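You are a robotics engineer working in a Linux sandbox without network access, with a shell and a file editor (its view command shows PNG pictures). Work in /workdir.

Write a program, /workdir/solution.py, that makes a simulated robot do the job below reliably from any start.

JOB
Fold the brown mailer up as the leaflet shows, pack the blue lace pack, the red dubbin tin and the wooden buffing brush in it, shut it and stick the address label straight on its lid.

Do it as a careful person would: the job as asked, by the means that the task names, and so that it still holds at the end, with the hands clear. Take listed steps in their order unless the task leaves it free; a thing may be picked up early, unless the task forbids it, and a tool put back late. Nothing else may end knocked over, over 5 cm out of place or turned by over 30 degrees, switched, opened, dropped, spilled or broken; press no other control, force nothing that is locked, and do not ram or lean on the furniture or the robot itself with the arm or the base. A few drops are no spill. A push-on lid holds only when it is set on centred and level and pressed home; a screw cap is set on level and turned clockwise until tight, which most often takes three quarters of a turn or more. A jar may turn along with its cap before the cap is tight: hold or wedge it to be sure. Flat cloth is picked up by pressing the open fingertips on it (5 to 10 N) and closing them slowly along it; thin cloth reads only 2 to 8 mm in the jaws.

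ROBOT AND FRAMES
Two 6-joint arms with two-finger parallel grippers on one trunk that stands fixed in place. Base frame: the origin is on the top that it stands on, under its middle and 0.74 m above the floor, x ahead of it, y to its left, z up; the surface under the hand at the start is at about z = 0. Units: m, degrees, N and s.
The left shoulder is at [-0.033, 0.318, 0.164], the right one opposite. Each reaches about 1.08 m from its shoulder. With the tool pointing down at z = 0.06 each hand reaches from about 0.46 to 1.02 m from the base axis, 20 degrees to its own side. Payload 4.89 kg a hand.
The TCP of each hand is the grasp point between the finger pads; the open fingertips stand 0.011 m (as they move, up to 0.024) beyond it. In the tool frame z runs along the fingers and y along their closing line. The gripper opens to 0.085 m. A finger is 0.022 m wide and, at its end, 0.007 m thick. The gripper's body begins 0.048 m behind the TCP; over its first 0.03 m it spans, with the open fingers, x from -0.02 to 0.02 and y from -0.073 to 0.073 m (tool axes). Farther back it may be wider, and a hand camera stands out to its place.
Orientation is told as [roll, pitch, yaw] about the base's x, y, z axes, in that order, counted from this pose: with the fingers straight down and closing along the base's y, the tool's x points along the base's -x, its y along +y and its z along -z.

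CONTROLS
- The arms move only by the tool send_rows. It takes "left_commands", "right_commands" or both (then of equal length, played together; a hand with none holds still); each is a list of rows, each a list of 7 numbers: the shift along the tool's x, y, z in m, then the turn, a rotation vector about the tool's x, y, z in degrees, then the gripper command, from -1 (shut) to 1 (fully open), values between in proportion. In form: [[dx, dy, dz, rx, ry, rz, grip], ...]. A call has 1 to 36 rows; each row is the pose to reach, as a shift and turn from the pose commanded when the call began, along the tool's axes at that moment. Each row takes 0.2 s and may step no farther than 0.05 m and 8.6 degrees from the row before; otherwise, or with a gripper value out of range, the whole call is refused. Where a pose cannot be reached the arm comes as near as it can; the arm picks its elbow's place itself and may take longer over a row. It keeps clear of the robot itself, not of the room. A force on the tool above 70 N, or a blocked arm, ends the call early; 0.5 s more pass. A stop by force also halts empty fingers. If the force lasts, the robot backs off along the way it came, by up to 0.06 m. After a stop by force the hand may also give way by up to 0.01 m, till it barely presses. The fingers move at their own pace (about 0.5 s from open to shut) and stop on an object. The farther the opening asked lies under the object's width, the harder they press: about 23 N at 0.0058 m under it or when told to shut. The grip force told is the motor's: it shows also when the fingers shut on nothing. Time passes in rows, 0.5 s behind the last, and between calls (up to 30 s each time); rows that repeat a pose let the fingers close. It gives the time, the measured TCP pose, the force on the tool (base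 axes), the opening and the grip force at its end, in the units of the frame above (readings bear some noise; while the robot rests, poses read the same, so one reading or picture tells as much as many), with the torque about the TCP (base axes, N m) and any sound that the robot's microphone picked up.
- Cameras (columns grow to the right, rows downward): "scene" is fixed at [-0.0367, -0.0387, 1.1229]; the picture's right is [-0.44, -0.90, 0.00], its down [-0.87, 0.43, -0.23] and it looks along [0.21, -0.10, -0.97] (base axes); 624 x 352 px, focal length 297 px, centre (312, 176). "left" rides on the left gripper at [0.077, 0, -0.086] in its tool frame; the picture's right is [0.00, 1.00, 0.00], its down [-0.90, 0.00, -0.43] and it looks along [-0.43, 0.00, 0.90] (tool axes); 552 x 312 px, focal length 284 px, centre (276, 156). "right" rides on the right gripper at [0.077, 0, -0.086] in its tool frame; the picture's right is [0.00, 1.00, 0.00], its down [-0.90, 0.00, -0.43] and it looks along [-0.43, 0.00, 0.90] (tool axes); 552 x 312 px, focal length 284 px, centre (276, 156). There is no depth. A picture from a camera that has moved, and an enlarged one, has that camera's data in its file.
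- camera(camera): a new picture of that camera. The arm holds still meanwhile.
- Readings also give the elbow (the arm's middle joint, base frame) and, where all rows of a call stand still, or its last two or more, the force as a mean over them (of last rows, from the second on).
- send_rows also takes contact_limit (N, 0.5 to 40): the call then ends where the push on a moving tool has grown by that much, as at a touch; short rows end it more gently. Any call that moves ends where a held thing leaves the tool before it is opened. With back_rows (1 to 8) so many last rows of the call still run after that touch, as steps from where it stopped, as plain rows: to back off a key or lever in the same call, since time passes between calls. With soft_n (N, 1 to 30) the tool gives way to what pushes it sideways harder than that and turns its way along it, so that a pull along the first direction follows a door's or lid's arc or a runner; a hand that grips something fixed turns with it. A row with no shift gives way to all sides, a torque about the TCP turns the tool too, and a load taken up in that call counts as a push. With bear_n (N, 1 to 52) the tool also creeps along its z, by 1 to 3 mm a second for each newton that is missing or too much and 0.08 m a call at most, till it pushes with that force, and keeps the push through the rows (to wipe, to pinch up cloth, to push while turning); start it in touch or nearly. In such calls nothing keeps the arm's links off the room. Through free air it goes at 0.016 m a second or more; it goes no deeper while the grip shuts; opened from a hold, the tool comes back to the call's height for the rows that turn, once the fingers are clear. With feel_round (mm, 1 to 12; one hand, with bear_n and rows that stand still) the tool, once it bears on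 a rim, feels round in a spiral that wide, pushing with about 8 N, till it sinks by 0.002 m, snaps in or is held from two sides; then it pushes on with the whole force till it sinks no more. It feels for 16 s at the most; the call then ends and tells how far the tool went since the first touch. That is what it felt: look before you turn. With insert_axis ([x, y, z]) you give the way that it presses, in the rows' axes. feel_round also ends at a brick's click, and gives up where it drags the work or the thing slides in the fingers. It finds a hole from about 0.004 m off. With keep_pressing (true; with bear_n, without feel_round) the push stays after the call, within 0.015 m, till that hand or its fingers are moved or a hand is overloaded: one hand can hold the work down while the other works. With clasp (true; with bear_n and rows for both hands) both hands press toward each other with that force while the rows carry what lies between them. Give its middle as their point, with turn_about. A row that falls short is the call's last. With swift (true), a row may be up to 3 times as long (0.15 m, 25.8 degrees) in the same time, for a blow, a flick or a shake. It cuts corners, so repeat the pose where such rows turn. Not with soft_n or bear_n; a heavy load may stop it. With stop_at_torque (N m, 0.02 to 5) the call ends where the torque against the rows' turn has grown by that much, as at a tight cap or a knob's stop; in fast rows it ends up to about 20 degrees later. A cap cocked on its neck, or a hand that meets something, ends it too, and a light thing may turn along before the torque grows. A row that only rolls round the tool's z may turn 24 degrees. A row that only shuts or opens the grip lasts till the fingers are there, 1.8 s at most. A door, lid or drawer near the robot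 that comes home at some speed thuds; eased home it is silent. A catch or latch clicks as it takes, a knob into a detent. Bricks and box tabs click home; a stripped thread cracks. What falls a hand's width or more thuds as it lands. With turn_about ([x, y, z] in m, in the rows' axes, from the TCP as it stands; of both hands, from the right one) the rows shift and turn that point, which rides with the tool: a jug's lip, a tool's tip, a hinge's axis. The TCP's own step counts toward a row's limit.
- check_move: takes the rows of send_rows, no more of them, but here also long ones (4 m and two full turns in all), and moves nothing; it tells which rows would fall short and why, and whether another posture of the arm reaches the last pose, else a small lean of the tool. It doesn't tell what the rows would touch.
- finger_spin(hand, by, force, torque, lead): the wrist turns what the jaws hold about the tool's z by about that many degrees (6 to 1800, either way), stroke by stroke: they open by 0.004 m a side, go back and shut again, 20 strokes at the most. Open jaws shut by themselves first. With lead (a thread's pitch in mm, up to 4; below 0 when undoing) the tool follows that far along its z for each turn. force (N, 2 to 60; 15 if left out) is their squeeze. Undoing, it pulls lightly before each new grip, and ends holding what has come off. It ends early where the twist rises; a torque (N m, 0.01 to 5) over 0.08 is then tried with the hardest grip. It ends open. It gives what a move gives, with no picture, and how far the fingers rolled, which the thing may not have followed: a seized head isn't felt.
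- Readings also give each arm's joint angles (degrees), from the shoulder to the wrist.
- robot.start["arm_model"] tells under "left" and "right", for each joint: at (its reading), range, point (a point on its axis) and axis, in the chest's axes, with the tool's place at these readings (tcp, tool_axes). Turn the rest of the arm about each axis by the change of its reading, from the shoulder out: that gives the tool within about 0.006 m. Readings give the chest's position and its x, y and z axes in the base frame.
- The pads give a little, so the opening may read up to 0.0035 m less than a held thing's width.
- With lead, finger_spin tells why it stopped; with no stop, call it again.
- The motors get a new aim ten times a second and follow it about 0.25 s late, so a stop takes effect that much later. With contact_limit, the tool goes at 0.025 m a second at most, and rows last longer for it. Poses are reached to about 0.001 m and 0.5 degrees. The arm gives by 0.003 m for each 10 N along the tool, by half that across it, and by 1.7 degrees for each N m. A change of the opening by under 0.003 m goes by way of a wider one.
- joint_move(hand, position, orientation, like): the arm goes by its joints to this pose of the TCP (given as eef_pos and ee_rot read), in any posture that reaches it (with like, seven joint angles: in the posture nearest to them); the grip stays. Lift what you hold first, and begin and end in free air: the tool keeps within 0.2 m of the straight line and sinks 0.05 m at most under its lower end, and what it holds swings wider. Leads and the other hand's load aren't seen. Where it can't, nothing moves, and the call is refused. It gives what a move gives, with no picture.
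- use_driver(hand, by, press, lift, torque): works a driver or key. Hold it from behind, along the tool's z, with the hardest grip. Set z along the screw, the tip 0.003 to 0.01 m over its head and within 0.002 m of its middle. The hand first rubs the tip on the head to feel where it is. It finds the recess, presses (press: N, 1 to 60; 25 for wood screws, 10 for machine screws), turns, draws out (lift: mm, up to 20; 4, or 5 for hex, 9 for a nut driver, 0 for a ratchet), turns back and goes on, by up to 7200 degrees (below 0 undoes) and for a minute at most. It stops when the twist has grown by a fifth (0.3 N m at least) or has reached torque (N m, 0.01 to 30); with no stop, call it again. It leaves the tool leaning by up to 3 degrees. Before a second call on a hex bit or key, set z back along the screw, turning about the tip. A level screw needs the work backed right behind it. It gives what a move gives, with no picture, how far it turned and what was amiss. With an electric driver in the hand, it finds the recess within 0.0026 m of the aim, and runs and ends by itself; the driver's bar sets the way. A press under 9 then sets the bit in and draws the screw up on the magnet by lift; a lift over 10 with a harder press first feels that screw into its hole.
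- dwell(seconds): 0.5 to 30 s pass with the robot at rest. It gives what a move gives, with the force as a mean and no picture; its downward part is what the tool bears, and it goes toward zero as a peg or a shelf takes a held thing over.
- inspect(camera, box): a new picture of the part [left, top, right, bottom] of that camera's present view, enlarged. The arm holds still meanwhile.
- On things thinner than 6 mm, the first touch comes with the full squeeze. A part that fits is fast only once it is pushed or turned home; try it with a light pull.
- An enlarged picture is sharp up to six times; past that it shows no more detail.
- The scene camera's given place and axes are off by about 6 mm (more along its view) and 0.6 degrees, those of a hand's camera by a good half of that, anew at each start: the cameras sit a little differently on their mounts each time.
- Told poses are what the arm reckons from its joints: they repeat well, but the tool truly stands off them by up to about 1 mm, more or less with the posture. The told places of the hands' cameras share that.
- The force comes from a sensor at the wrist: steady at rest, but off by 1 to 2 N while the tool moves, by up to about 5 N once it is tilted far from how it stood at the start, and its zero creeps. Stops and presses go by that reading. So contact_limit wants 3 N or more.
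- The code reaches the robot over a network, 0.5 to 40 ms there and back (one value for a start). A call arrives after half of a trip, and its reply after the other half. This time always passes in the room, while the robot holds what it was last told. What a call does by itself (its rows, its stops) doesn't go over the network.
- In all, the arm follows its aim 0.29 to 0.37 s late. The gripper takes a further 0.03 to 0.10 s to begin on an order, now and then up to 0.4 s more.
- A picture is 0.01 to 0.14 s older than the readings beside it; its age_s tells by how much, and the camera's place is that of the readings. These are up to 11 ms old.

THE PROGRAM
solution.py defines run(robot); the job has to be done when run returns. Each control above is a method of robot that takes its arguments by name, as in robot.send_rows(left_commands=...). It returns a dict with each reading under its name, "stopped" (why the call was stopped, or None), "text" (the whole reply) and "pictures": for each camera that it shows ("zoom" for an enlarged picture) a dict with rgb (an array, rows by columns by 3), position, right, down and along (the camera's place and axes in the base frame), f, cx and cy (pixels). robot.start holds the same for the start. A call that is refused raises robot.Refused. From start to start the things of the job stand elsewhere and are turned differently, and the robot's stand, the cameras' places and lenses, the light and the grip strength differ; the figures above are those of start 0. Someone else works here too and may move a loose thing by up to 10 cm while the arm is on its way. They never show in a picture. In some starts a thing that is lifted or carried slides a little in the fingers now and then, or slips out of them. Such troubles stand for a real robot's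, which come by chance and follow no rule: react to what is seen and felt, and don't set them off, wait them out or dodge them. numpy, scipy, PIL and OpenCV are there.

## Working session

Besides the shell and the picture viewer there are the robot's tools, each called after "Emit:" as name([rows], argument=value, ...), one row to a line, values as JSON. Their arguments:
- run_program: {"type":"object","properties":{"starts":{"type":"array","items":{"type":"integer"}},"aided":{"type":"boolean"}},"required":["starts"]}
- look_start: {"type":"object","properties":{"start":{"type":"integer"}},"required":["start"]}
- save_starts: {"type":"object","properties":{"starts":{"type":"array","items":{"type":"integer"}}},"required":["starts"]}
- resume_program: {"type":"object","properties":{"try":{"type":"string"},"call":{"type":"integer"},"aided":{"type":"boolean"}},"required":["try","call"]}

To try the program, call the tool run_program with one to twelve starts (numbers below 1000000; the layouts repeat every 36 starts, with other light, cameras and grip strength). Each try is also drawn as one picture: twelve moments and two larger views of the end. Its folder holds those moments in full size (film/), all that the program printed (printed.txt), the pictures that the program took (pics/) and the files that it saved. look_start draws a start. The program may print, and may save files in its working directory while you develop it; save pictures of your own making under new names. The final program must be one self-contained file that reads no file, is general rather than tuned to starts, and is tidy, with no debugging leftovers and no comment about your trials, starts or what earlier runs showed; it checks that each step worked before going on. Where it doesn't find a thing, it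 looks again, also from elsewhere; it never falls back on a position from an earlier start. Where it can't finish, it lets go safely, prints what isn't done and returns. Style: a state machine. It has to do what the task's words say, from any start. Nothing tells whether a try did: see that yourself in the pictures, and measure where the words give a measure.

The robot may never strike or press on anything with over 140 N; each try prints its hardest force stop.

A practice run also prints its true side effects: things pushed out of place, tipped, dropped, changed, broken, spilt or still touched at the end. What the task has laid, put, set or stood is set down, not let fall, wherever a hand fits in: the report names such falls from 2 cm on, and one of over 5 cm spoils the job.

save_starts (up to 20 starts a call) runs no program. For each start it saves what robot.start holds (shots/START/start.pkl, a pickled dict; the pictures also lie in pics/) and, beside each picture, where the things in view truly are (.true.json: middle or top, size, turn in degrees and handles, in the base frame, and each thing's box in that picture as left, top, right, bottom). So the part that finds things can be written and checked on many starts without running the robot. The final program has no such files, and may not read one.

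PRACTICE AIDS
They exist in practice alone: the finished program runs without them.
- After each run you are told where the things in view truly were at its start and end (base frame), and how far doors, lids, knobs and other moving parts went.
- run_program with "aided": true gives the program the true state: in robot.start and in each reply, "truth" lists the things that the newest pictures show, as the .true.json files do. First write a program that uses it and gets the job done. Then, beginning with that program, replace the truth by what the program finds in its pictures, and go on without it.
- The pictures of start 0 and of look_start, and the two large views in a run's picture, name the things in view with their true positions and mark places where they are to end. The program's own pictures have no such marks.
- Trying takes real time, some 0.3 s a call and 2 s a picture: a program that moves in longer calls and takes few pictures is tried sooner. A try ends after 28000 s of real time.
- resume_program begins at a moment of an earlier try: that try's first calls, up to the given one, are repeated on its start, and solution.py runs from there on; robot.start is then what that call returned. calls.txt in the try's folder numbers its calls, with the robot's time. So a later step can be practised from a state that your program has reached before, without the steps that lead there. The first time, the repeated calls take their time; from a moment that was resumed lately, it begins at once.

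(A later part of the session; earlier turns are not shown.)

```bash
cd /workdir; wc -l src/*.py dev/*.py
```

```text
   214 src/a_geom.py
   116 src/b_mailer.py
   352 src/c_strokes.py
   300 src/d_plan.py
   122 src/e_rig.py
   230 src/g_job.py
   100 dev/aid.py
    25 dev/cal.py
    54 dev/col.py
    36 dev/diag.py
     4 dev/ed.py
    97 dev/exp.py
    36 dev/fake.py
    80 dev/kin.py
    16 dev/layouts.py
  1434 dev/lib.py
     6 dev/mont.py
    24 dev/ortho.py
    32 dev/t1.py
    16 dev/t_head.py
    13 dev/t_label.py
  3307 total
```

```bash
cd /workdir; cat src/a_geom.py src/b_mailer.py
```

```text
"""Fold the mailer, pack the three goods, shut it and stick the label on.

Lengths are in mm and angles in degrees, except in the calls to the robot.
The mailer's frame has its origin under the middle of its floor, x to its
right and y toward its lid.
"""
import itertools
import re

import cv2
import numpy as np
from scipy import ndimage, sparse
from scipy.optimize import least_squares
from scipy.sparse.csgraph import dijkstra
from scipy.spatial.transform import Rotation


class Trouble(Exception):
    """A step did not go as it should."""


# --------------------------------------------------------------------------
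# Poses
# --------------------------------------------------------------------------

X, Y, Z = np.eye(3)
DOWN = np.diag([-1.0, 1.0, -1.0])
FLIP_X = np.diag([-1.0, 1.0, 1.0, 1.0])
FLIP_Y = np.diag([1.0, -1.0, 1.0, 1.0])


def sin(degrees):
    return np.sin(np.radians(degrees))


def cos(degrees):
    return np.cos(np.radians(degrees))


def atan2(y, x):
    return np.degrees(np.arctan2(y, x))


def wrap(degrees, period=360.0):
    return (degrees + period / 2) % period - period / 2


def norm(v):
    return np.sqrt(np.einsum("...i,...i", v, v))


def heading(degrees):
    return np.array([cos(degrees), sin(degrees), 0.0])


def rot(axis, degrees):
    """Rotation matrices about one unit axis."""
    cross = np.cross(np.eye(3), axis)
    angle = np.asarray(degrees, float)[..., None, None]
    return np.eye(3) + sin(angle) * cross + (1 - cos(angle)) * (cross @ cross)


def pose(place=(0, 0, 0), axes=np.eye(3)):
    T = np.zeros(np.broadcast_shapes(np.shape(place)[:-1], np.shape(axes)[:-2]) + (4, 4))
    T[..., :3, :3], T[..., :3, 3], T[..., 3, 3] = axes, place, 1
    return T


def lying(x, y, yaw, z=0.0):
    """The pose of something level."""
    return pose(np.stack(np.broadcast_arrays(x, y, z), -1), rot(Z, yaw))


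def spot_of(T):
    """x, y and yaw of something level."""
    return np.array([T[0, 3], T[1, 3], atan2(T[1, 0], T[0, 0])])


def hinge(point, axis, degrees):
    """A turn about an axis through a point."""
    R = rot(axis, degrees)
    return pose(point - R @ np.asarray(point, float), R)


inv = np.linalg.inv


def apply(T, points):
    points = np.asarray(points, float)
    if points.ndim == 1:
        return T[..., :3, :3] @ points + T[..., :3, 3]
    return points @ np.swapaxes(T[..., :3, :3], -1, -2) + T[..., None, :3, 3]


def shifted(T, shift):
    return pose(shift) @ T


def turn_between(A, B):
    return Rotation.from_matrix(A[:3, :3].T @ B[:3, :3]).as_rotvec(degrees=True)


def blend(A, B, share):
    turn = Rotation.from_rotvec(share * turn_between(A, B), degrees=True).as_matrix()
    return pose(A[:3, 3] + share * (B[:3, 3] - A[:3, 3]), A[:3, :3] @ turn)


# --------------------------------------------------------------------------
# The arms
# --------------------------------------------------------------------------

HANDS = ("left", "right")
OTHER = {"left": "right", "right": "left"}
OPEN = 85.0
SHOULDER = np.array([60.0, -420.0, 164.0])  # the left arm mirrors the right one
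UPPER_ARM, FOREARM, WRIST_ASIDE, WRIST, HAND = 425.0, 392.0, 134.0, 100.0, 242.0
JOINT_RANGE = np.array([[-165, 165], [-60, 108], [18, 160], [-60, 200], [18, 162], [-171, 171]], float)

# The arm as a chain of balls (radius, place), from its foot to its fingertips.
ARM = ([(66, dict(shoulder=1, up=d)) for d in (-120, -50, 15)]
       + [(60, dict(shoulder=1, aside=d)) for d in (80, 155)]
       + [(52, dict(shoulder=1, aside=138, upper=d)) for d in (75, 145, 215, 285, 355)]
       + [(57, dict(elbow=1, aside=d)) for d in (140, 80, 15)]
       + [(42, dict(elbow=1, fore=d)) for d in (60, 115, 170, 225, 280, 335)]
       + [(42, dict(wrist=1, aside=d)) for d in (-147, -100, -50)]
       + [(42, dict(wrist=1, ahead=d)) for d in (-8, 45)]
       + [(r, dict(tcp=1, x=x, z=z)) for r, x, z in
          ((42, 0, -262), (42, 0, -235), (41, 0, -205), (40, 0, -175), (40, 0, -140), (39, 0, -105), (34, 0, -72),
           (20, 81, -94), (13, 55, -110), (24, -42, -93))]
       + [ball for s in (1, -1) for ball in
          ((21, dict(tcp=1, y=43 * s, pad=0.24 * s, z=-66)), (22, dict(tcp=1, y=30 * s, pad=0.56 * s, z=-35)),
           (16, dict(tcp=1, y=8 * s, pad=s, tip=1, z=-32)), (12, dict(tcp=1, y=3 * s, pad=s, tip=1, z=-11)))])
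ARM_RADII = np.float32([radius for radius, _ in ARM])
ARM_BERTH = np.array([18] * 13 + [6] * 6 + [0] * 23)
FOOT, TRUNK, FOREARM_BALLS = slice(0, 3), slice(0, 10), slice(13, 18)
MOVING, LINKS, WRIST_ON, GRIPPER = slice(3, None), slice(3, 28), slice(19, None), slice(28, None)


def finger_length(gap):
    """How far the fingertips stand beyond the TCP at this opening."""
    return 24.2 - 57 * (0.996 - np.sqrt(1 - (np.asarray(gap) / 114 - 0.0906) ** 2))


def tool(tip, camera, lean=0.0, toward=0.0, gap=0.0):
    """The TCP pose with the fingertips at tip, the camera on the side of the
    heading `camera`, and the hand leaning toward the heading `toward`."""
    axes = rot(heading(toward + 90), lean) @ rot(Z, camera - 180) @ DOWN
    return pose(np.asarray(tip, float) - finger_length(gap) * axes[:, 2], axes)


def joints(hand, T):
    """Joint angles for TCP poses; NaN where the arm does not reach."""
    if hand == "left":
        T = FLIP_Y @ T @ FLIP_Y
    wrist = T[..., :3, 3] - HAND * T[..., :3, 2] - SHOULDER
    with np.errstate(invalid="ignore"):
        out = np.sqrt(wrist[..., 0] ** 2 + wrist[..., 1] ** 2 - WRIST_ASIDE ** 2)
        q1 = wrap(atan2(wrist[..., 1], wrist[..., 0]) - atan2(WRIST_ASIDE, out))
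        axes = rot(Z, -q1) @ T[..., :3, :3]
        q5 = np.degrees(np.arccos(-axes[..., 1, 2]))
        pitch = atan2(-axes[..., 0, 2], -axes[..., 2, 2])
        r, h = out - WRIST * cos(pitch), wrist[..., 2] + WRIST * sin(pitch)
        q3 = np.degrees(np.arccos((r * r + h * h - UPPER_ARM ** 2 - FOREARM ** 2) / (2 * UPPER_ARM * FOREARM)))
        q2 = atan2(r, h) - atan2(FOREARM * sin(q3), UPPER_ARM + FOREARM * cos(q3))
        roll = np.swapaxes(rot(Y, pitch) @ rot(X, q5 - 90) @ DOWN, -1, -2) @ axes
        q = np.stack([q1, q2, q3, wrap(q2 + q3 - pitch - 100) + 100, q5, atan2(roll[..., 1, 0], roll[..., 0, 0])], -1)
        within = ((q > JOINT_RANGE[:, 0]) & (q < JOINT_RANGE[:, 1])).all(-1) & (out > 70)
    return np.where(within[..., None], q, np.nan)


def arm_shape(hand, q, gap):
    """The TCP poses and the middles of the arm's balls at these joint angles."""
    swing = rot(Z, q[..., 0])
    aside = swing @ Y
    upper, fore = swing @ rot(Y, q[..., 1]) @ Z, swing @ rot(Y, q[..., 1] + q[..., 2]) @ Z
    pitched = swing @ rot(Y, q[..., 1] + q[..., 2] - q[..., 3])
    ahead = pitched @ X
    axes = pitched @ rot(X, q[..., 4] - 90) @ DOWN @ rot(Z, q[..., 5])
    elbow = SHOULDER + UPPER_ARM * upper + 7 * aside
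    wrist = elbow + FOREARM * fore + 127 * aside
    tcp = wrist + WRIST * ahead + HAND * axes[..., 2]
    half, tip = np.asarray(gap)[..., None] / 2, finger_length(gap)[..., None]
    x, y, z = np.moveaxis(axes, -1, 0)
    parts = dict(shoulder=SHOULDER, elbow=elbow, wrist=wrist, tcp=tcp, up=Z, aside=aside, upper=upper, fore=fore,
                 ahead=ahead, x=x, y=y, z=z, pad=half * y, tip=tip * z)
    weights = np.float32([[place.get(name, 0) for name in parts] for _, place in ARM])
    T, balls = pose(tcp, axes), weights @ np.stack(np.broadcast_arrays(*parts.values()), -2, dtype=np.float32)
    if hand == "left":
        T, balls = FLIP_Y @ T @ FLIP_Y, balls * np.float32([1, -1, 1])
    return T, balls


def ball_gap(a, a_radii, b, b_radii):
    """The least distance between two sets of balls."""
    gaps = a @ np.swapaxes(-2 * b, -1, -2)
    gaps += np.einsum("...i,...i", a, a)[..., :, None] + 1
    gaps += np.einsum("...i,...i", b, b)[..., None, :]
    np.sqrt(gaps, out=gaps)
    gaps -= np.float32(a_radii[:, None] + b_radii)
    return gaps.min((-1, -2))


def arms_gap(a, b):
    """How far two arms are from where the robot would stop them."""
    return ball_gap(a, ARM_RADII + ARM_BERTH, b, ARM_RADII + ARM_BERTH)


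def own_gap(balls):
    """How far an arm is from where the robot would stop it short of itself."""
    return np.minimum(*(ball_gap(balls[..., a, :], ARM_RADII[a], balls[..., b, :], ARM_RADII[b]) - keep
                        for a, b, keep in ((TRUNK, WRIST_ON, 26), (FOREARM_BALLS, GRIPPER, 10))))


PARKED = {"left": tool((385, 560, 360), 205), "right": tool((385, -560, 360), 155)}


# --------------------------------------------------------------------------
# The mailer
# --------------------------------------------------------------------------

CARD = 3.0
SIDES = {"right": 1, "left": -1}
SIDE_PANELS = ("front ear", "back ear", "outer wall", "wall top", "inner wall")
GOODS = {"lace pack": (42, 90, 17), "dubbin tin": (53, 53, 18), "buffing brush": (34, 100, 19)}
PACKED_AT = {"lace pack": (-61, 4), "dubbin tin": (55, -14), "buffing brush": (-5, 4)}
LABEL, LABEL_AT = (100, 92), (15, 2, 79)


def both_halves(points):
    return points + [(-x, y) for x, y in points[::-1]]


def make_panels():
    """name: (parent, nearest point of its crease, outline) on the flat blank."""
    panels = {
        "floor": (None, None, both_halves([(103.3, -58.9), (103.3, 58.9)])),
        "front wall": ("floor", (0, -58.9), both_halves([(100, -135.5), (100, -58.9)])),
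        "back wall": ("floor", (0, 58.9), both_halves([(100, 58.9), (100, 136.1)])),
        "lid": ("back wall", (0, 136.1), both_halves([(93, 136.1), (93, 250.5)])),
        "tuck flap": ("lid", (0, 250.5), both_halves([(88, 250.5), (88, 298), (85, 309.5), (76.5, 318), (65, 321)])),
    }
    ear = [(100, 61), (151, 61), (154, 65), (154, 117), (130, 131), (100, 133)]
    right = {
        "front ear": ("front wall", 100, [(x, -y) for x, y in ear[::-1]]),
        "back ear": ("back wall", 100, ear),
        "outer wall": ("floor", 103.3, [(103.3, -60), (180.3, -60), (180.3, 60), (103.3, 60)]),
        "wall top": ("outer wall", 180.3, [(180.3, -56.5), (187, -56.5), (187, 56.5), (180.3, 56.5)]),
        "inner wall": ("wall top", 187, [(187, -56.2), (260, -53), (260, 53), (187, 56.2)]),
        "lid wing": ("lid", 92.3, [(92.3, 138), (104, 139), (118, 144), (130, 152), (145, 167), (160, 187),
                                   (160.5, 220), (92.3, 243)]),
    }
    for side, s in SIDES.items():
        for name, (parent, crease, outline) in right.items():
            parent = parent if parent not in right else f"{side} {parent}"
            panels[f"{side} {name}"] = (parent, (s * crease, 0), [(s * x, y) for x, y in outline[::s]])
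    return {name: (parent, crease, np.array([(x, y, CARD / 2) for x, y in outline]))
            for name, (parent, crease, outline) in panels.items()}


PANELS = make_panels()


def panel_poses(folds):
    """Where the folds (name: degrees) take each panel of the flat blank."""
    poses = {}
    for name, (parent, crease, _) in PANELS.items():
        poses[name] = poses.get(parent, np.eye(4))
        if folds.get(name):
            axis = np.sign([crease[1], -crease[0], 0])
            poses[name] = poses[name] @ hinge((*crease, CARD / 2), axis, folds[name])
    return poses


def along_outline(corners, spacing):
    """Points round a polygon, its corners among them."""
    ends = np.roll(corners, -1, 0)
    return np.vstack([np.linspace(a, b, int(norm(b - a) // spacing) + 1, endpoint=False)
                      for a, b in zip(corners, ends)])


def mailer_rim(folds):
    points = np.vstack([apply(T, along_outline(PANELS[name][2], 30)) for name, T in panel_poses(folds).items()])
    return points[np.unique(np.round(points / 12), axis=0, return_index=True)[1]]


class Box:
    """A block between two corners of its own frame."""

    def __init__(self, frame, low, high):
        low, high = np.array(low, float), np.array(high, float)
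        self.frame, self.half = frame @ pose((low + high) / 2), np.float32((high - low) / 2)
        self.inward = np.float32(inv(self.frame))

    def corners(self):
        return apply(self.frame, np.array(list(itertools.product((-1, 1), repeat=3))) * self.half)


def mailer_boxes(frame, shapes):
    """Blocks for the panels under each of these folds, with the sway of an open lid."""
    boxes = {}
    for folds in shapes:
        for sway in (-5, 3, 11) if "back wall" in folds and "lid" not in folds else (0,):
            for name, T in panel_poses({**folds, "back wall": folds.get("back wall", 0) + sway}).items():
                outline = PANELS[name][2]
                boxes[name, T.tobytes()] = Box(frame @ T, outline.min(0) - 1.5 * Z, outline.max(0) + 1.5 * Z)
    return list(boxes.values())


def standing_boxes(shapes):
    return [box for box in mailer_boxes(np.eye(4), shapes) if box.corners()[:, 2].max() > 30]


def box_distance(boxes, points):
    """How far each point is from the nearest block."""
    columns = np.ascontiguousarray(points.reshape(-1, 3).T, np.float32)
    least = np.full(columns.shape[1], np.inf, np.float32)
    for box in boxes:
        local = box.inward[:3, :3] @ columns
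        local += box.inward[:3, 3:]
        np.abs(local, out=local)
        local -= box.half[:, None]
        np.maximum(local, 0, out=local)
        local *= local
        np.minimum(least, local.sum(0), out=least)
    return np.sqrt(least).reshape(points.shape[:-1])


def box_gap(boxes, balls, radii):
    """The least distance between blocks and a set of balls."""
    return (box_distance(boxes, balls) - radii).min(-1)
```

```bash
cd /workdir; cat src/c_strokes.py
```

```text
# --------------------------------------------------------------------------
# What the hands do, in the mailer's frame
# --------------------------------------------------------------------------

class Stroke:
    """One hand's way through a step: named legs, each a list of (pose, finger gap).
    It begins and ends in free air. `bears` lists where it needs the table under it, and
    `fetch` is a stroke in the base frame by which the hand first gets what it brings."""

    def __init__(self, cost=0.0, bears=(), **legs):
        self.cost, self.bears, self.legs = cost, np.reshape(bears, (-1, 3)), legs
        self.hands, self.fetch = HANDS, None

    def after(self, fetch, hand, cost):
        stroke = self.changed(np.eye(4), cost=cost)
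        stroke.hands, stroke.fetch = (hand,), fetch
        return stroke

    def keys(self, names=None):
        return [key for name, leg in self.legs.items() if names is None or name in names for key in leg]

    def changed(self, before, after=np.eye(4), cost=0.0):
        legs = {name: [(before @ T @ after, gap) for T, gap in leg] for name, leg in self.legs.items()}
        return Stroke(self.cost + cost, apply(before, self.bears), **legs)

    def on_side(self, s):
        """This stroke, laid out for the right side, on side s."""
        return self if s > 0 else self.changed(FLIP_X, FLIP_Y)

    def either_way(self, cost=0.0):
        """This stroke, and the same with the camera on the other side."""
        return [self, self.changed(np.eye(4), lying(0, 0, 180), cost)]


class Step:
    """The ways to do a step: strokes for the working hand and, for each job of the
    other hand, its strokes and the legs of the work that it lasts through (None for all).
    `changes` are the folds that the mailer goes through, by (leg, key) of the work."""

    def __init__(self, folds, work, changes, cost=0.0, **helps):
        self.work, self.cost, self.helps = work, cost, helps
        shapes = {moment: {**folds, **change} for moment, change in changes.items()}
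        self.result = list(changes.values())[-1]
        self.before, self.boxes = standing_boxes([folds]), standing_boxes(shapes.values())
        self.moments = {moment: standing_boxes([shape]) for moment, shape in shapes.items()}
        self.rims = [mailer_rim(shape) for shape in shapes.values()]


END = ("leave", -1)


def key(tip, camera, lean=0.0, toward=0.0, gap=0.0):
    return tool(tip, camera, lean, toward, gap), gap


def presses(x, y, camera, z=CARD, above=45.0, lean=0.0, toward=0.0, gap=OPEN):
    """Fingertips pressed on the card."""
    over, near, on = (key((x, y, z + h + 11 * sin(lean)), camera, lean, toward, gap) for h in (above, 8, 0))
    return Stroke(2 * lean, (x, y, 0), come=[over, near], on=[on], leave=[near, over]).either_way()


def front_pinches(places, roll=0, bears=(), heel=185):
    """The front wall taken from above at these (x, lean along it), to tip the mailer's
    right side up by `roll` about a line that lies `heel` from its middle."""
    strokes = []
    for x, lean in places:
        over, astride, down = (key((x, y, z), 0, lean, 0, 60) for y, z in ((-68, 100), (-68, 60), (-58.9, 44)))
        legs = dict(come=[over, astride, down], shut=[(down[0], 0.0)])
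        if roll:
            legs["tip"] = [(hinge((-heel * np.sign(roll), 0, 0), Y, -roll) @ down[0], 0.0)]
        strokes += Stroke(2 * abs(lean), bears, **legs, leave=[astride, over]).either_way()
    return strokes


def under_panel(crease, outward, angle, radius, below):
    """A point on the outer side of a panel that is folded up by angle."""
    along, up = cos(angle) * outward + sin(angle) * Z, cos(angle) * Z - sin(angle) * outward
    return np.asarray(crease, float) + radius * along - below * up


def front_wall_steps(folds):
    """One fingertip lifts the edge a little by friction and hands it over to the flank of the
    other. Both then fold the wall well past upright, so that it springs back to nearly upright."""
    def flanks(first, second):
        """The hand with its two fingers' leading corners at these (y, z)."""
        (y, z), (dy, dz) = np.add(first, second) / 2, np.subtract(first, second)
        turn = rot(Z, atan2(dy, 56)) @ rot(Y, -atan2(dz, 56))
        return pose((55, y, z), turn) @ tool((0, -11, 0), 270, gap=50), 50.0

    def level(y, z):
        return flanks((y, z), (y, z))

    def behind(angle, radius=58):
        return level(*under_panel((0, -58.9, 1.5), -Y, angle, radius, 1.5)[1:])

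    edge = -135.5
    stroke = Stroke(
        come=[flanks((edge - 8, z), (edge - 15, z + 1)) for z in (45, 6)],
        on=[flanks((edge - 8, 0), (edge - 15, 1))],
        lift=[flanks((edge + a, za), (edge + b, zb)) for a, za, b, zb in
              ((-5, 0, -12, 1), (5, 0, -2, 1), (5, 0, -2, 1), (5, 4, -2, 1), (5, 9, -2, 1), (5, 9, 5, 1),
               (-1, 9, 7, 1), (0, 9, 8, 9))],
        fold=[level(-58.9 - 70 * cos(a) - 1.5 * sin(a), 75 * sin(a) - 7) for a in (15, 25, 35, 45, 55, 65)]
        + [behind(a) for a in (75, 90, 105, 120, 132, 143)] + [behind(154, 56)],
        leave=[behind(a) for a in (120, 95, 70, 55)] + [behind(58, 115)])
    work = [s.on_side(side) for side in (1, -1) for s in stroke.either_way()]
    hold = [s for x in (-45, 45) for lean in (0, 18) for s in presses(x, 36, 90, lean=lean, toward=90)]
    return [Step(folds, work, {("fold", 1): {"front wall": 20}, END: {"front wall": 80}}, hold=(hold, None))]


def behind_lid(toward, x, angle, radius):
    """The shut fingers, leaning toward a heading, with their flank against the outer side of
    the back wall or of what is in line with it."""
    late = min(angle / 60, 1)
    toward, lean = toward + late * (max(toward, 60) - toward), max(40 - angle / 3, 15)
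    corner = under_panel((x + late * (40 - x), 58.9, 1.5), Y, angle, radius, 1.5)
    return key(corner + 11 * (cos(lean) * heading(toward) - sin(lean) * Z), toward + 180, lean, toward)


LID_EDGE = ((90, 50, 246), (45, 70, 243), (0, 72, 226))  # heading, x and radius of a finger under it


def lid_lifting_steps(folds):
    """One hand tips the blank, and the other gets under the tuck flap. With the floor held
    down, it then swings the lid and the back wall up as far as the holding hand lets it."""
    work = []
    for toward, x, radius in LID_EDGE:
        under, gap = behind_lid(toward, x, 4, radius)
        work += Stroke(
            come=[(shifted(under, d * heading(toward) + h * Z), gap) for d, h in ((32, 30), (30, 0), (0, 0))],
            rest=[behind_lid(toward, x, 5, radius)],
            lift=[behind_lid(toward, x, a, min(radius, 246 - a / 6)) for a in (15, 30, 45, 60, 75, 88, 100)],
            leave=[behind_lid(toward, x, a, r) for a, r in ((80, 235), (60, 238), (42, 240), (24, 243), (26, 300))],
        ).either_way()
    floor = [presses(x, -15, 270, above=100, lean=12, toward=270)[0] for x in (-40, 40)]
    changes = {moment: {"back wall": a} for moment, a in
               ((("lift", 0), 15), (("lift", 3), 60), (("lift", 6), 96), (END, 40))}
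    return [Step(folds, [w.on_side(s) for w in work], changes, floor=(floor, ("rest", "lift", "leave")),
                 tip=(front_pinches([(-45, 0), (45, 0), (-45 * s, -20 * s)], 11 * s,
                                    [(-150 * s, 205, 0), (-200 * s, 0, 0)]), ("come", "rest")))
            for s in (1, -1)]


def back_wall_steps(folds):
    """With a side flap held down, the back wall is swung well past upright."""
    work = []
    for toward, x, radius in LID_EDGE:
        def at(*places):
            return [behind_lid(toward, x, *place) for place in places]

        low = max(folds["back wall"] - 18, 6)
        work += Stroke(
            come=at((low, 300), (low, radius)),
            fold=at(*[(a, min(radius, 232)) for a in (42, 60, 78, 95) if a > low],
                    (112, 225), (124, 195), (132, 140), (136, 66), (147, 64), (160, 62)),
            leave=at((134, 68), (128, 140), (120, 200), (108, 235), (90, 245), (74, 250), (72, 295)),
        ).either_way()
    hold = [presses(x, y, 0, lean=lean, gap=60)[0].on_side(s) for s in (1, -1)
            for x, y, lean in ((222, 0, 0), (200, 0, 25), (150, -10, 45))]
    changes = {moment: {"back wall": a} for moment, a in ((("fold", -6), 110), (("fold", -1), 140), (END, 81))}
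    return [Step(folds, [w.on_side(s) for w in work for s in (1, -1)], changes, hold=(hold, None))]


def side_steps(folds, side):
    """One hand holds the front wall upright. The other sweeps both ears round with a leaning
    finger, stands the back wall up by its wing, gets under the side flap, raises it, rolls the
    inner wall over with one finger and squeezes it home against the outer wall.
    Where there is no room for all of it, the ears are done by themselves."""
    def leaning(x, y, z, toward=0):
        return key((x, y, z), toward - 90, 48, toward)

    def ear(end):
        def at(angle, radius, toward):
            half_finger = 11 * abs(cos(angle + toward)) + 5 * abs(sin(angle + toward))
            x, y, _ = (100, 59, 0) + radius * heading(-angle) + (1.5 + half_finger) * heading(90 - angle)
            return leaning(x, end * y, 18, end * toward)

        return [leaning(195, end * 115, 40, end * 15), leaning(146, end * 112, 18, end * 15),
                at(0, 46, 15), at(20, 43, 12), at(45, 36, 5), at(70, 34, 0), at(95, 34, -5), at(120, 34, -15),
                at(145, 36, -25), at(165, 38, -30), at(180, 38, -30), at(180, 38, -30), at(180, 38, -30),
                at(140, 36, -22), at(100, 34, -8), at(60, 36, 0), leaning(185, 0, 40)]

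    def raising(angle, radius, lean):
        return key(under_panel((103.3, -10, 1.5), X, angle, radius, 8), 270, lean, 0)

    def rolling(angle, outer):
        x, z = 96.6 - 48 * sin(angle) + 1.5 * cos(angle), 78.5 + 48 * cos(angle) + 1.5 * sin(angle)
        return key(((x + outer) / 2, -6, z), 270, gap=outer - x)

    s, second = SIDES[side], f"{OTHER[side]} inner wall" in folds
    ears = dict(come=[leaning(205, -115, 60, -15)], ears=ear(-1) + ear(1))
    wall = dict(
        stand=[leaning(*place) for place in ((205, 135, 120), (143, 135, 136), (143, 60, 140), (200, 55, 135))
               if not second],
        beside=[leaning(295, -10, 70), leaning(288, -10, 10)],
        under=[leaning(243, -10, 10), raising(14, 140, 45)],
        lift=[raising(a, 143 - a / 5, 55 - a / 2) for a in (28, 42, 56, 70, 84, 96)],
        roll=[rolling(25, 105), rolling(50, 112), rolling(75, 112), rolling(95, 109)]
        + [rolling(a, 106) for a in (115, 135, 150, 162)] + [key((100, -6, 35), 270, gap=12.5)],
        sink=[key((100, -6, 14), 270, gap=12.5)],
        leave=[key((100, -6, z), 270, gap=35) for z in (14, 110)])
    turned = {f"{side} {name}": 90 for name in SIDE_PANELS[:2]}
    changes = {("lift", k): {**turned, f"{side} outer wall": a} for k, a in ((0, 20), (2, 56), (5, 90))}
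    changes[END] = {f"{side} {name}": 90 for name in SIDE_PANELS}
    places = [(-40 * s, 0), (-65 * s, 0), (-45 * s, -20 * s)]
    tip = front_pinches(places, 9 * s, [(-95 * s, 0, 0)], 105) if second else front_pinches(places, 7 * s, [(-200 * s, 0, 0)])
    if all(name in folds for name in turned):
        stroke = Stroke(bears=(90, 0, 0), come=[leaning(230, 20, 100)], **wall)
        return [Step(folds, [stroke.on_side(s)], changes, hold=(tip, None))]
    return [Step(folds, [Stroke(bears=(90, 0, 0), **ears, **wall).on_side(s)], changes, hold=(tip, None)),
            Step(folds, [Stroke(**ears, leave=[leaning(215, 0, 70)]).on_side(s)], {END: turned}, 400,
                 hold=(front_pinches(places), None))]


def wing_steps(folds, side):
    """One finger sweeps a wing round, and the other backs the lid for the last of the way."""
    def fingers(x, front, back):
        return key((x, (front + back) / 2, 143), 180, 65, 0, back - front)

    def at(angle, back):
        x, y, _ = (92.3, 59, 0) + 45 * heading(-angle) + 1.5 * heading(90 - angle)
        return fingers(x + 4.6, y - 7 * (angle < 90), back)

    stroke = Stroke(
        come=[fingers(195, 95, 125)],
        fold=[fingers(142, 90, 120), at(0, 95), at(30, 85), at(60, 80), at(90, 78), at(115, 74), at(135, 68),
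              at(158, 60.5)],
        leave=[at(120, 78), at(85, 80), fingers(135, 15, 80)])
    s = SIDES[side]
    hold = front_pinches([(-30 * s, 0), (-55 * s, 0), (-45 * s, -20 * s)])
    return [Step(folds, [stroke.on_side(s)], {END: {f"{side} lid wing": 90}}, hold=(hold, None))]


def shutting_steps(folds):
    """The hand creases the tuck flap in a pinch. Astride the lid's corner, one finger then
    guides the flap in behind the front wall while the other brings the lid down."""
    def stroke(x):
        def point(lid, tuck, beyond, off):
            """The point that far beyond the flap's crease, and off the card's outer side."""
            poses = panel_poses({"back wall": 90, "lid": lid, "tuck flap": tuck})
            return apply(poses["tuck flap" if beyond > 0 else "lid"], (x, 250.5 + beyond, -off))

        def pinch(lid, tuck, beyond=32.0, gap=0.0):
            return key(point(lid, tuck, beyond, -1.5), 180, lid + tuck, 270, gap)

        def front_at(tip, lean, gap):
            return key(tip + rot(X, lean) @ Y * gap / 2, 180, lean, 270, gap)

        def astride(lid, tuck, beyond=47.0):
            front = point(lid, tuck, beyond, 0)
            span = point(lid, tuck, -55, 0) - front
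            return front_at(front, atan2(span[2], span[1]), norm(span))

        def closing(lid, lean, off=0.0):
            return front_at(point(lid, 0, -55, off) - rot(X, lean) @ Y * 80, lean, 80)

        return Stroke(
            abs(x),
            come=[pinch(-2, 0, 100, 60)],
            take=[(pinch(-3, 0)[0], 60.0)],
            crease=[pinch(-3, a) for a in (0, 16, 32, 48, 64)],
            ease=[pinch(-3, a) for a in (48, 33)],
            over=[pinch(-3, 33, 85, 30), front_at(point(0, 33, 80, 30), 0, 60), front_at(point(0, 33, 57, 20), -10, 75)],
            guide=[front_at(point(lid, tuck, beyond, off), lean, 75) for lid, tuck, beyond, off, lean in
                   ((2, 36, 56, 5, -10), (8, 58, 54, 2, -10), (14, 78, 53, 0, -10), (26, 90, 51, 0, -5))]
            + [astride(*angles) for angles in 
               ((39, 97), (45, 110), (49, 118), (58, 118), (69, 117, 39))],
            close=[closing(80, 16), closing(90, 12, -3)],
            leave=[closing(90, 12, 55)])

    work = [way for x in (0, -40) for way in stroke(x).either_way()]
    return [Step(folds, [way.on_side(s) for way in work], {END: {"lid": 90, "tuck flap": 90}},
                 hold=([rim_press().on_side(s)], None)) for s in (1, -1)]


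def rim_press():
    """Fingertips pressed on the top of a side wall, clear of the lid's way."""
    over, near, on = (key((x, -5, z), 0, 24, 0, gap=70) for x, z in ((135, 125), (106.5, 88), (106.5, 77.5)))
    return Stroke(0, (90, 0, 0), come=[over, near], on=[on], leave=[near, over])


def goods_grip(name):
    return tool((0, 0, 7), 270, 12, 270, GOODS[name][0])


def goods_picks(name):
    """One of the goods taken across its width, in its own frame."""
    grip, wide = goods_grip(name), GOODS[name][0] + 26
    stroke = Stroke(come=[(shifted(grip, 70 * Z), wide), (grip, wide)], lift=[(shifted(grip, 55 * Z), 0.0)])
    turns = range(0, 360, 30 if name == "dubbin tin" else 180)
    return [stroke.changed(lying(0, 0, turn)) for turn in turns]


def packing_steps(folds, name, fetches):
    """The hand is too wide to stand upright beside a side wall, so there it leans to the middle."""
    width, (x, y) = GOODS[name][0], PACKED_AT[name]
    s = np.sign(x) * (abs(x) > 30)
    down = pose((x, y, CARD + 0.5)) @ hinge((-s * width / 2, 0, 0), Y, -22 * s) @ goods_grip(name)
    over, low = (shifted(down, (-inward * s, -min(y, 5), up)) for inward, up in ((14, 105), (8, 14)))
    stroke = Stroke(bears=(x, y, 0), come=[(over, 0.0), (low, 0.0)], down=[(down, 0.0)],
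                    leave=[(T, width + 7) for T in (down, shifted(down, (-5 * s, 0, 18)), over)])
    return [Step(folds, [stroke.after(*fetch) for fetch in fetches], {END: {}})]


def label_pinch(aside, camera, bend, rolls=(0, 0, 0), up=0.0):
    """A pinch on the label's free right corner, in the label's frame, with that corner
    bent up and each third of the label's width rolled up."""
    toward = 270 + aside
    T = hinge((0, -LABEL[1] / 6, 0), X, -bend) @ tool((38, -31 - abs(aside) / 12, 0), toward + camera, 90, toward)
    for x, roll in zip(LABEL[0] * np.array([1, -1, -3]) / 6, -np.diff(rolls, append=0)):
        T = hinge((x, 0, 0), Y, -roll) @ T
    return shifted(T, up * Z), 0.0


def label_peel(aside, camera, bend):
    """The label holds fast when pulled flat, so it is peeled off the feeder from one side."""
    pinch, out = label_pinch(aside, camera, bend)[0], heading(270 + aside)
    return Stroke(
        3 * abs(aside) + 2 * bend,
        come=[(shifted(pinch, shift), 40.0) for shift in (45 * out + 15 * Z, 28 * out, 0 * out)],
        peel=[label_pinch(aside, camera, bend + 3, rolls) for rolls in ((18, 0, 0), (18, 20, 0), (18, 30, 30))],
        leave=[label_pinch(aside, camera, bend + 3, (10, 30, 30), 85)])


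def label_lay(aside, camera):
    """The label is let down flat but for its pinched corner; then the finger is peeled off the glue."""
    steep = 50 + abs(aside) / 4
    laid, opening = label_pinch(aside, camera, steep)[0], np.array([0, sin(steep), cos(steep)])
    return Stroke(
        come=[label_pinch(aside, camera, 35, up=100)],
        lay=[label_pinch(aside, camera, 35, up=12), (laid, 0.0)],
        free=[(shifted(laid, opening * gap / 2), gap) for gap in (0.0, 24.0)],
        leave=[(shifted(laid, shift), 24.0) for shift in (12 * opening - (0, 20, -2), (0, -18, 50))])


def label_holds(side, place):
    """Fingertips pressed on the label's side away from its pinched corner."""
    return [stroke.on_side(side).changed(place) for lean, toward in ((0, 0), (20, 90), (20, 180))
            for stroke in presses(-28, 14, toward, 0, 50, lean, toward, 0.0)]


def smoothing_steps(folds):
    """The fingertips dab the label down all over."""
    x, y, z = LABEL_AT
    dabs = [(0, 0), (0, 31), (0, -31), (60, 0), (60, 33), (60, -33)]
    stroke = Stroke(bears=(x, y, 0), come=[key((x, y, z + 50), 90)],
                    dabs=[key((x, y + dy, z), 90, gap=gap) for gap, dy in dabs],
                    leave=[key((x, y, z + 50), 90, gap=60)])
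    crosswise = stroke.changed(hinge(LABEL_AT, Z, 90))
    return [Step(folds, stroke.either_way() + crosswise.either_way(), {END: {}})]
```

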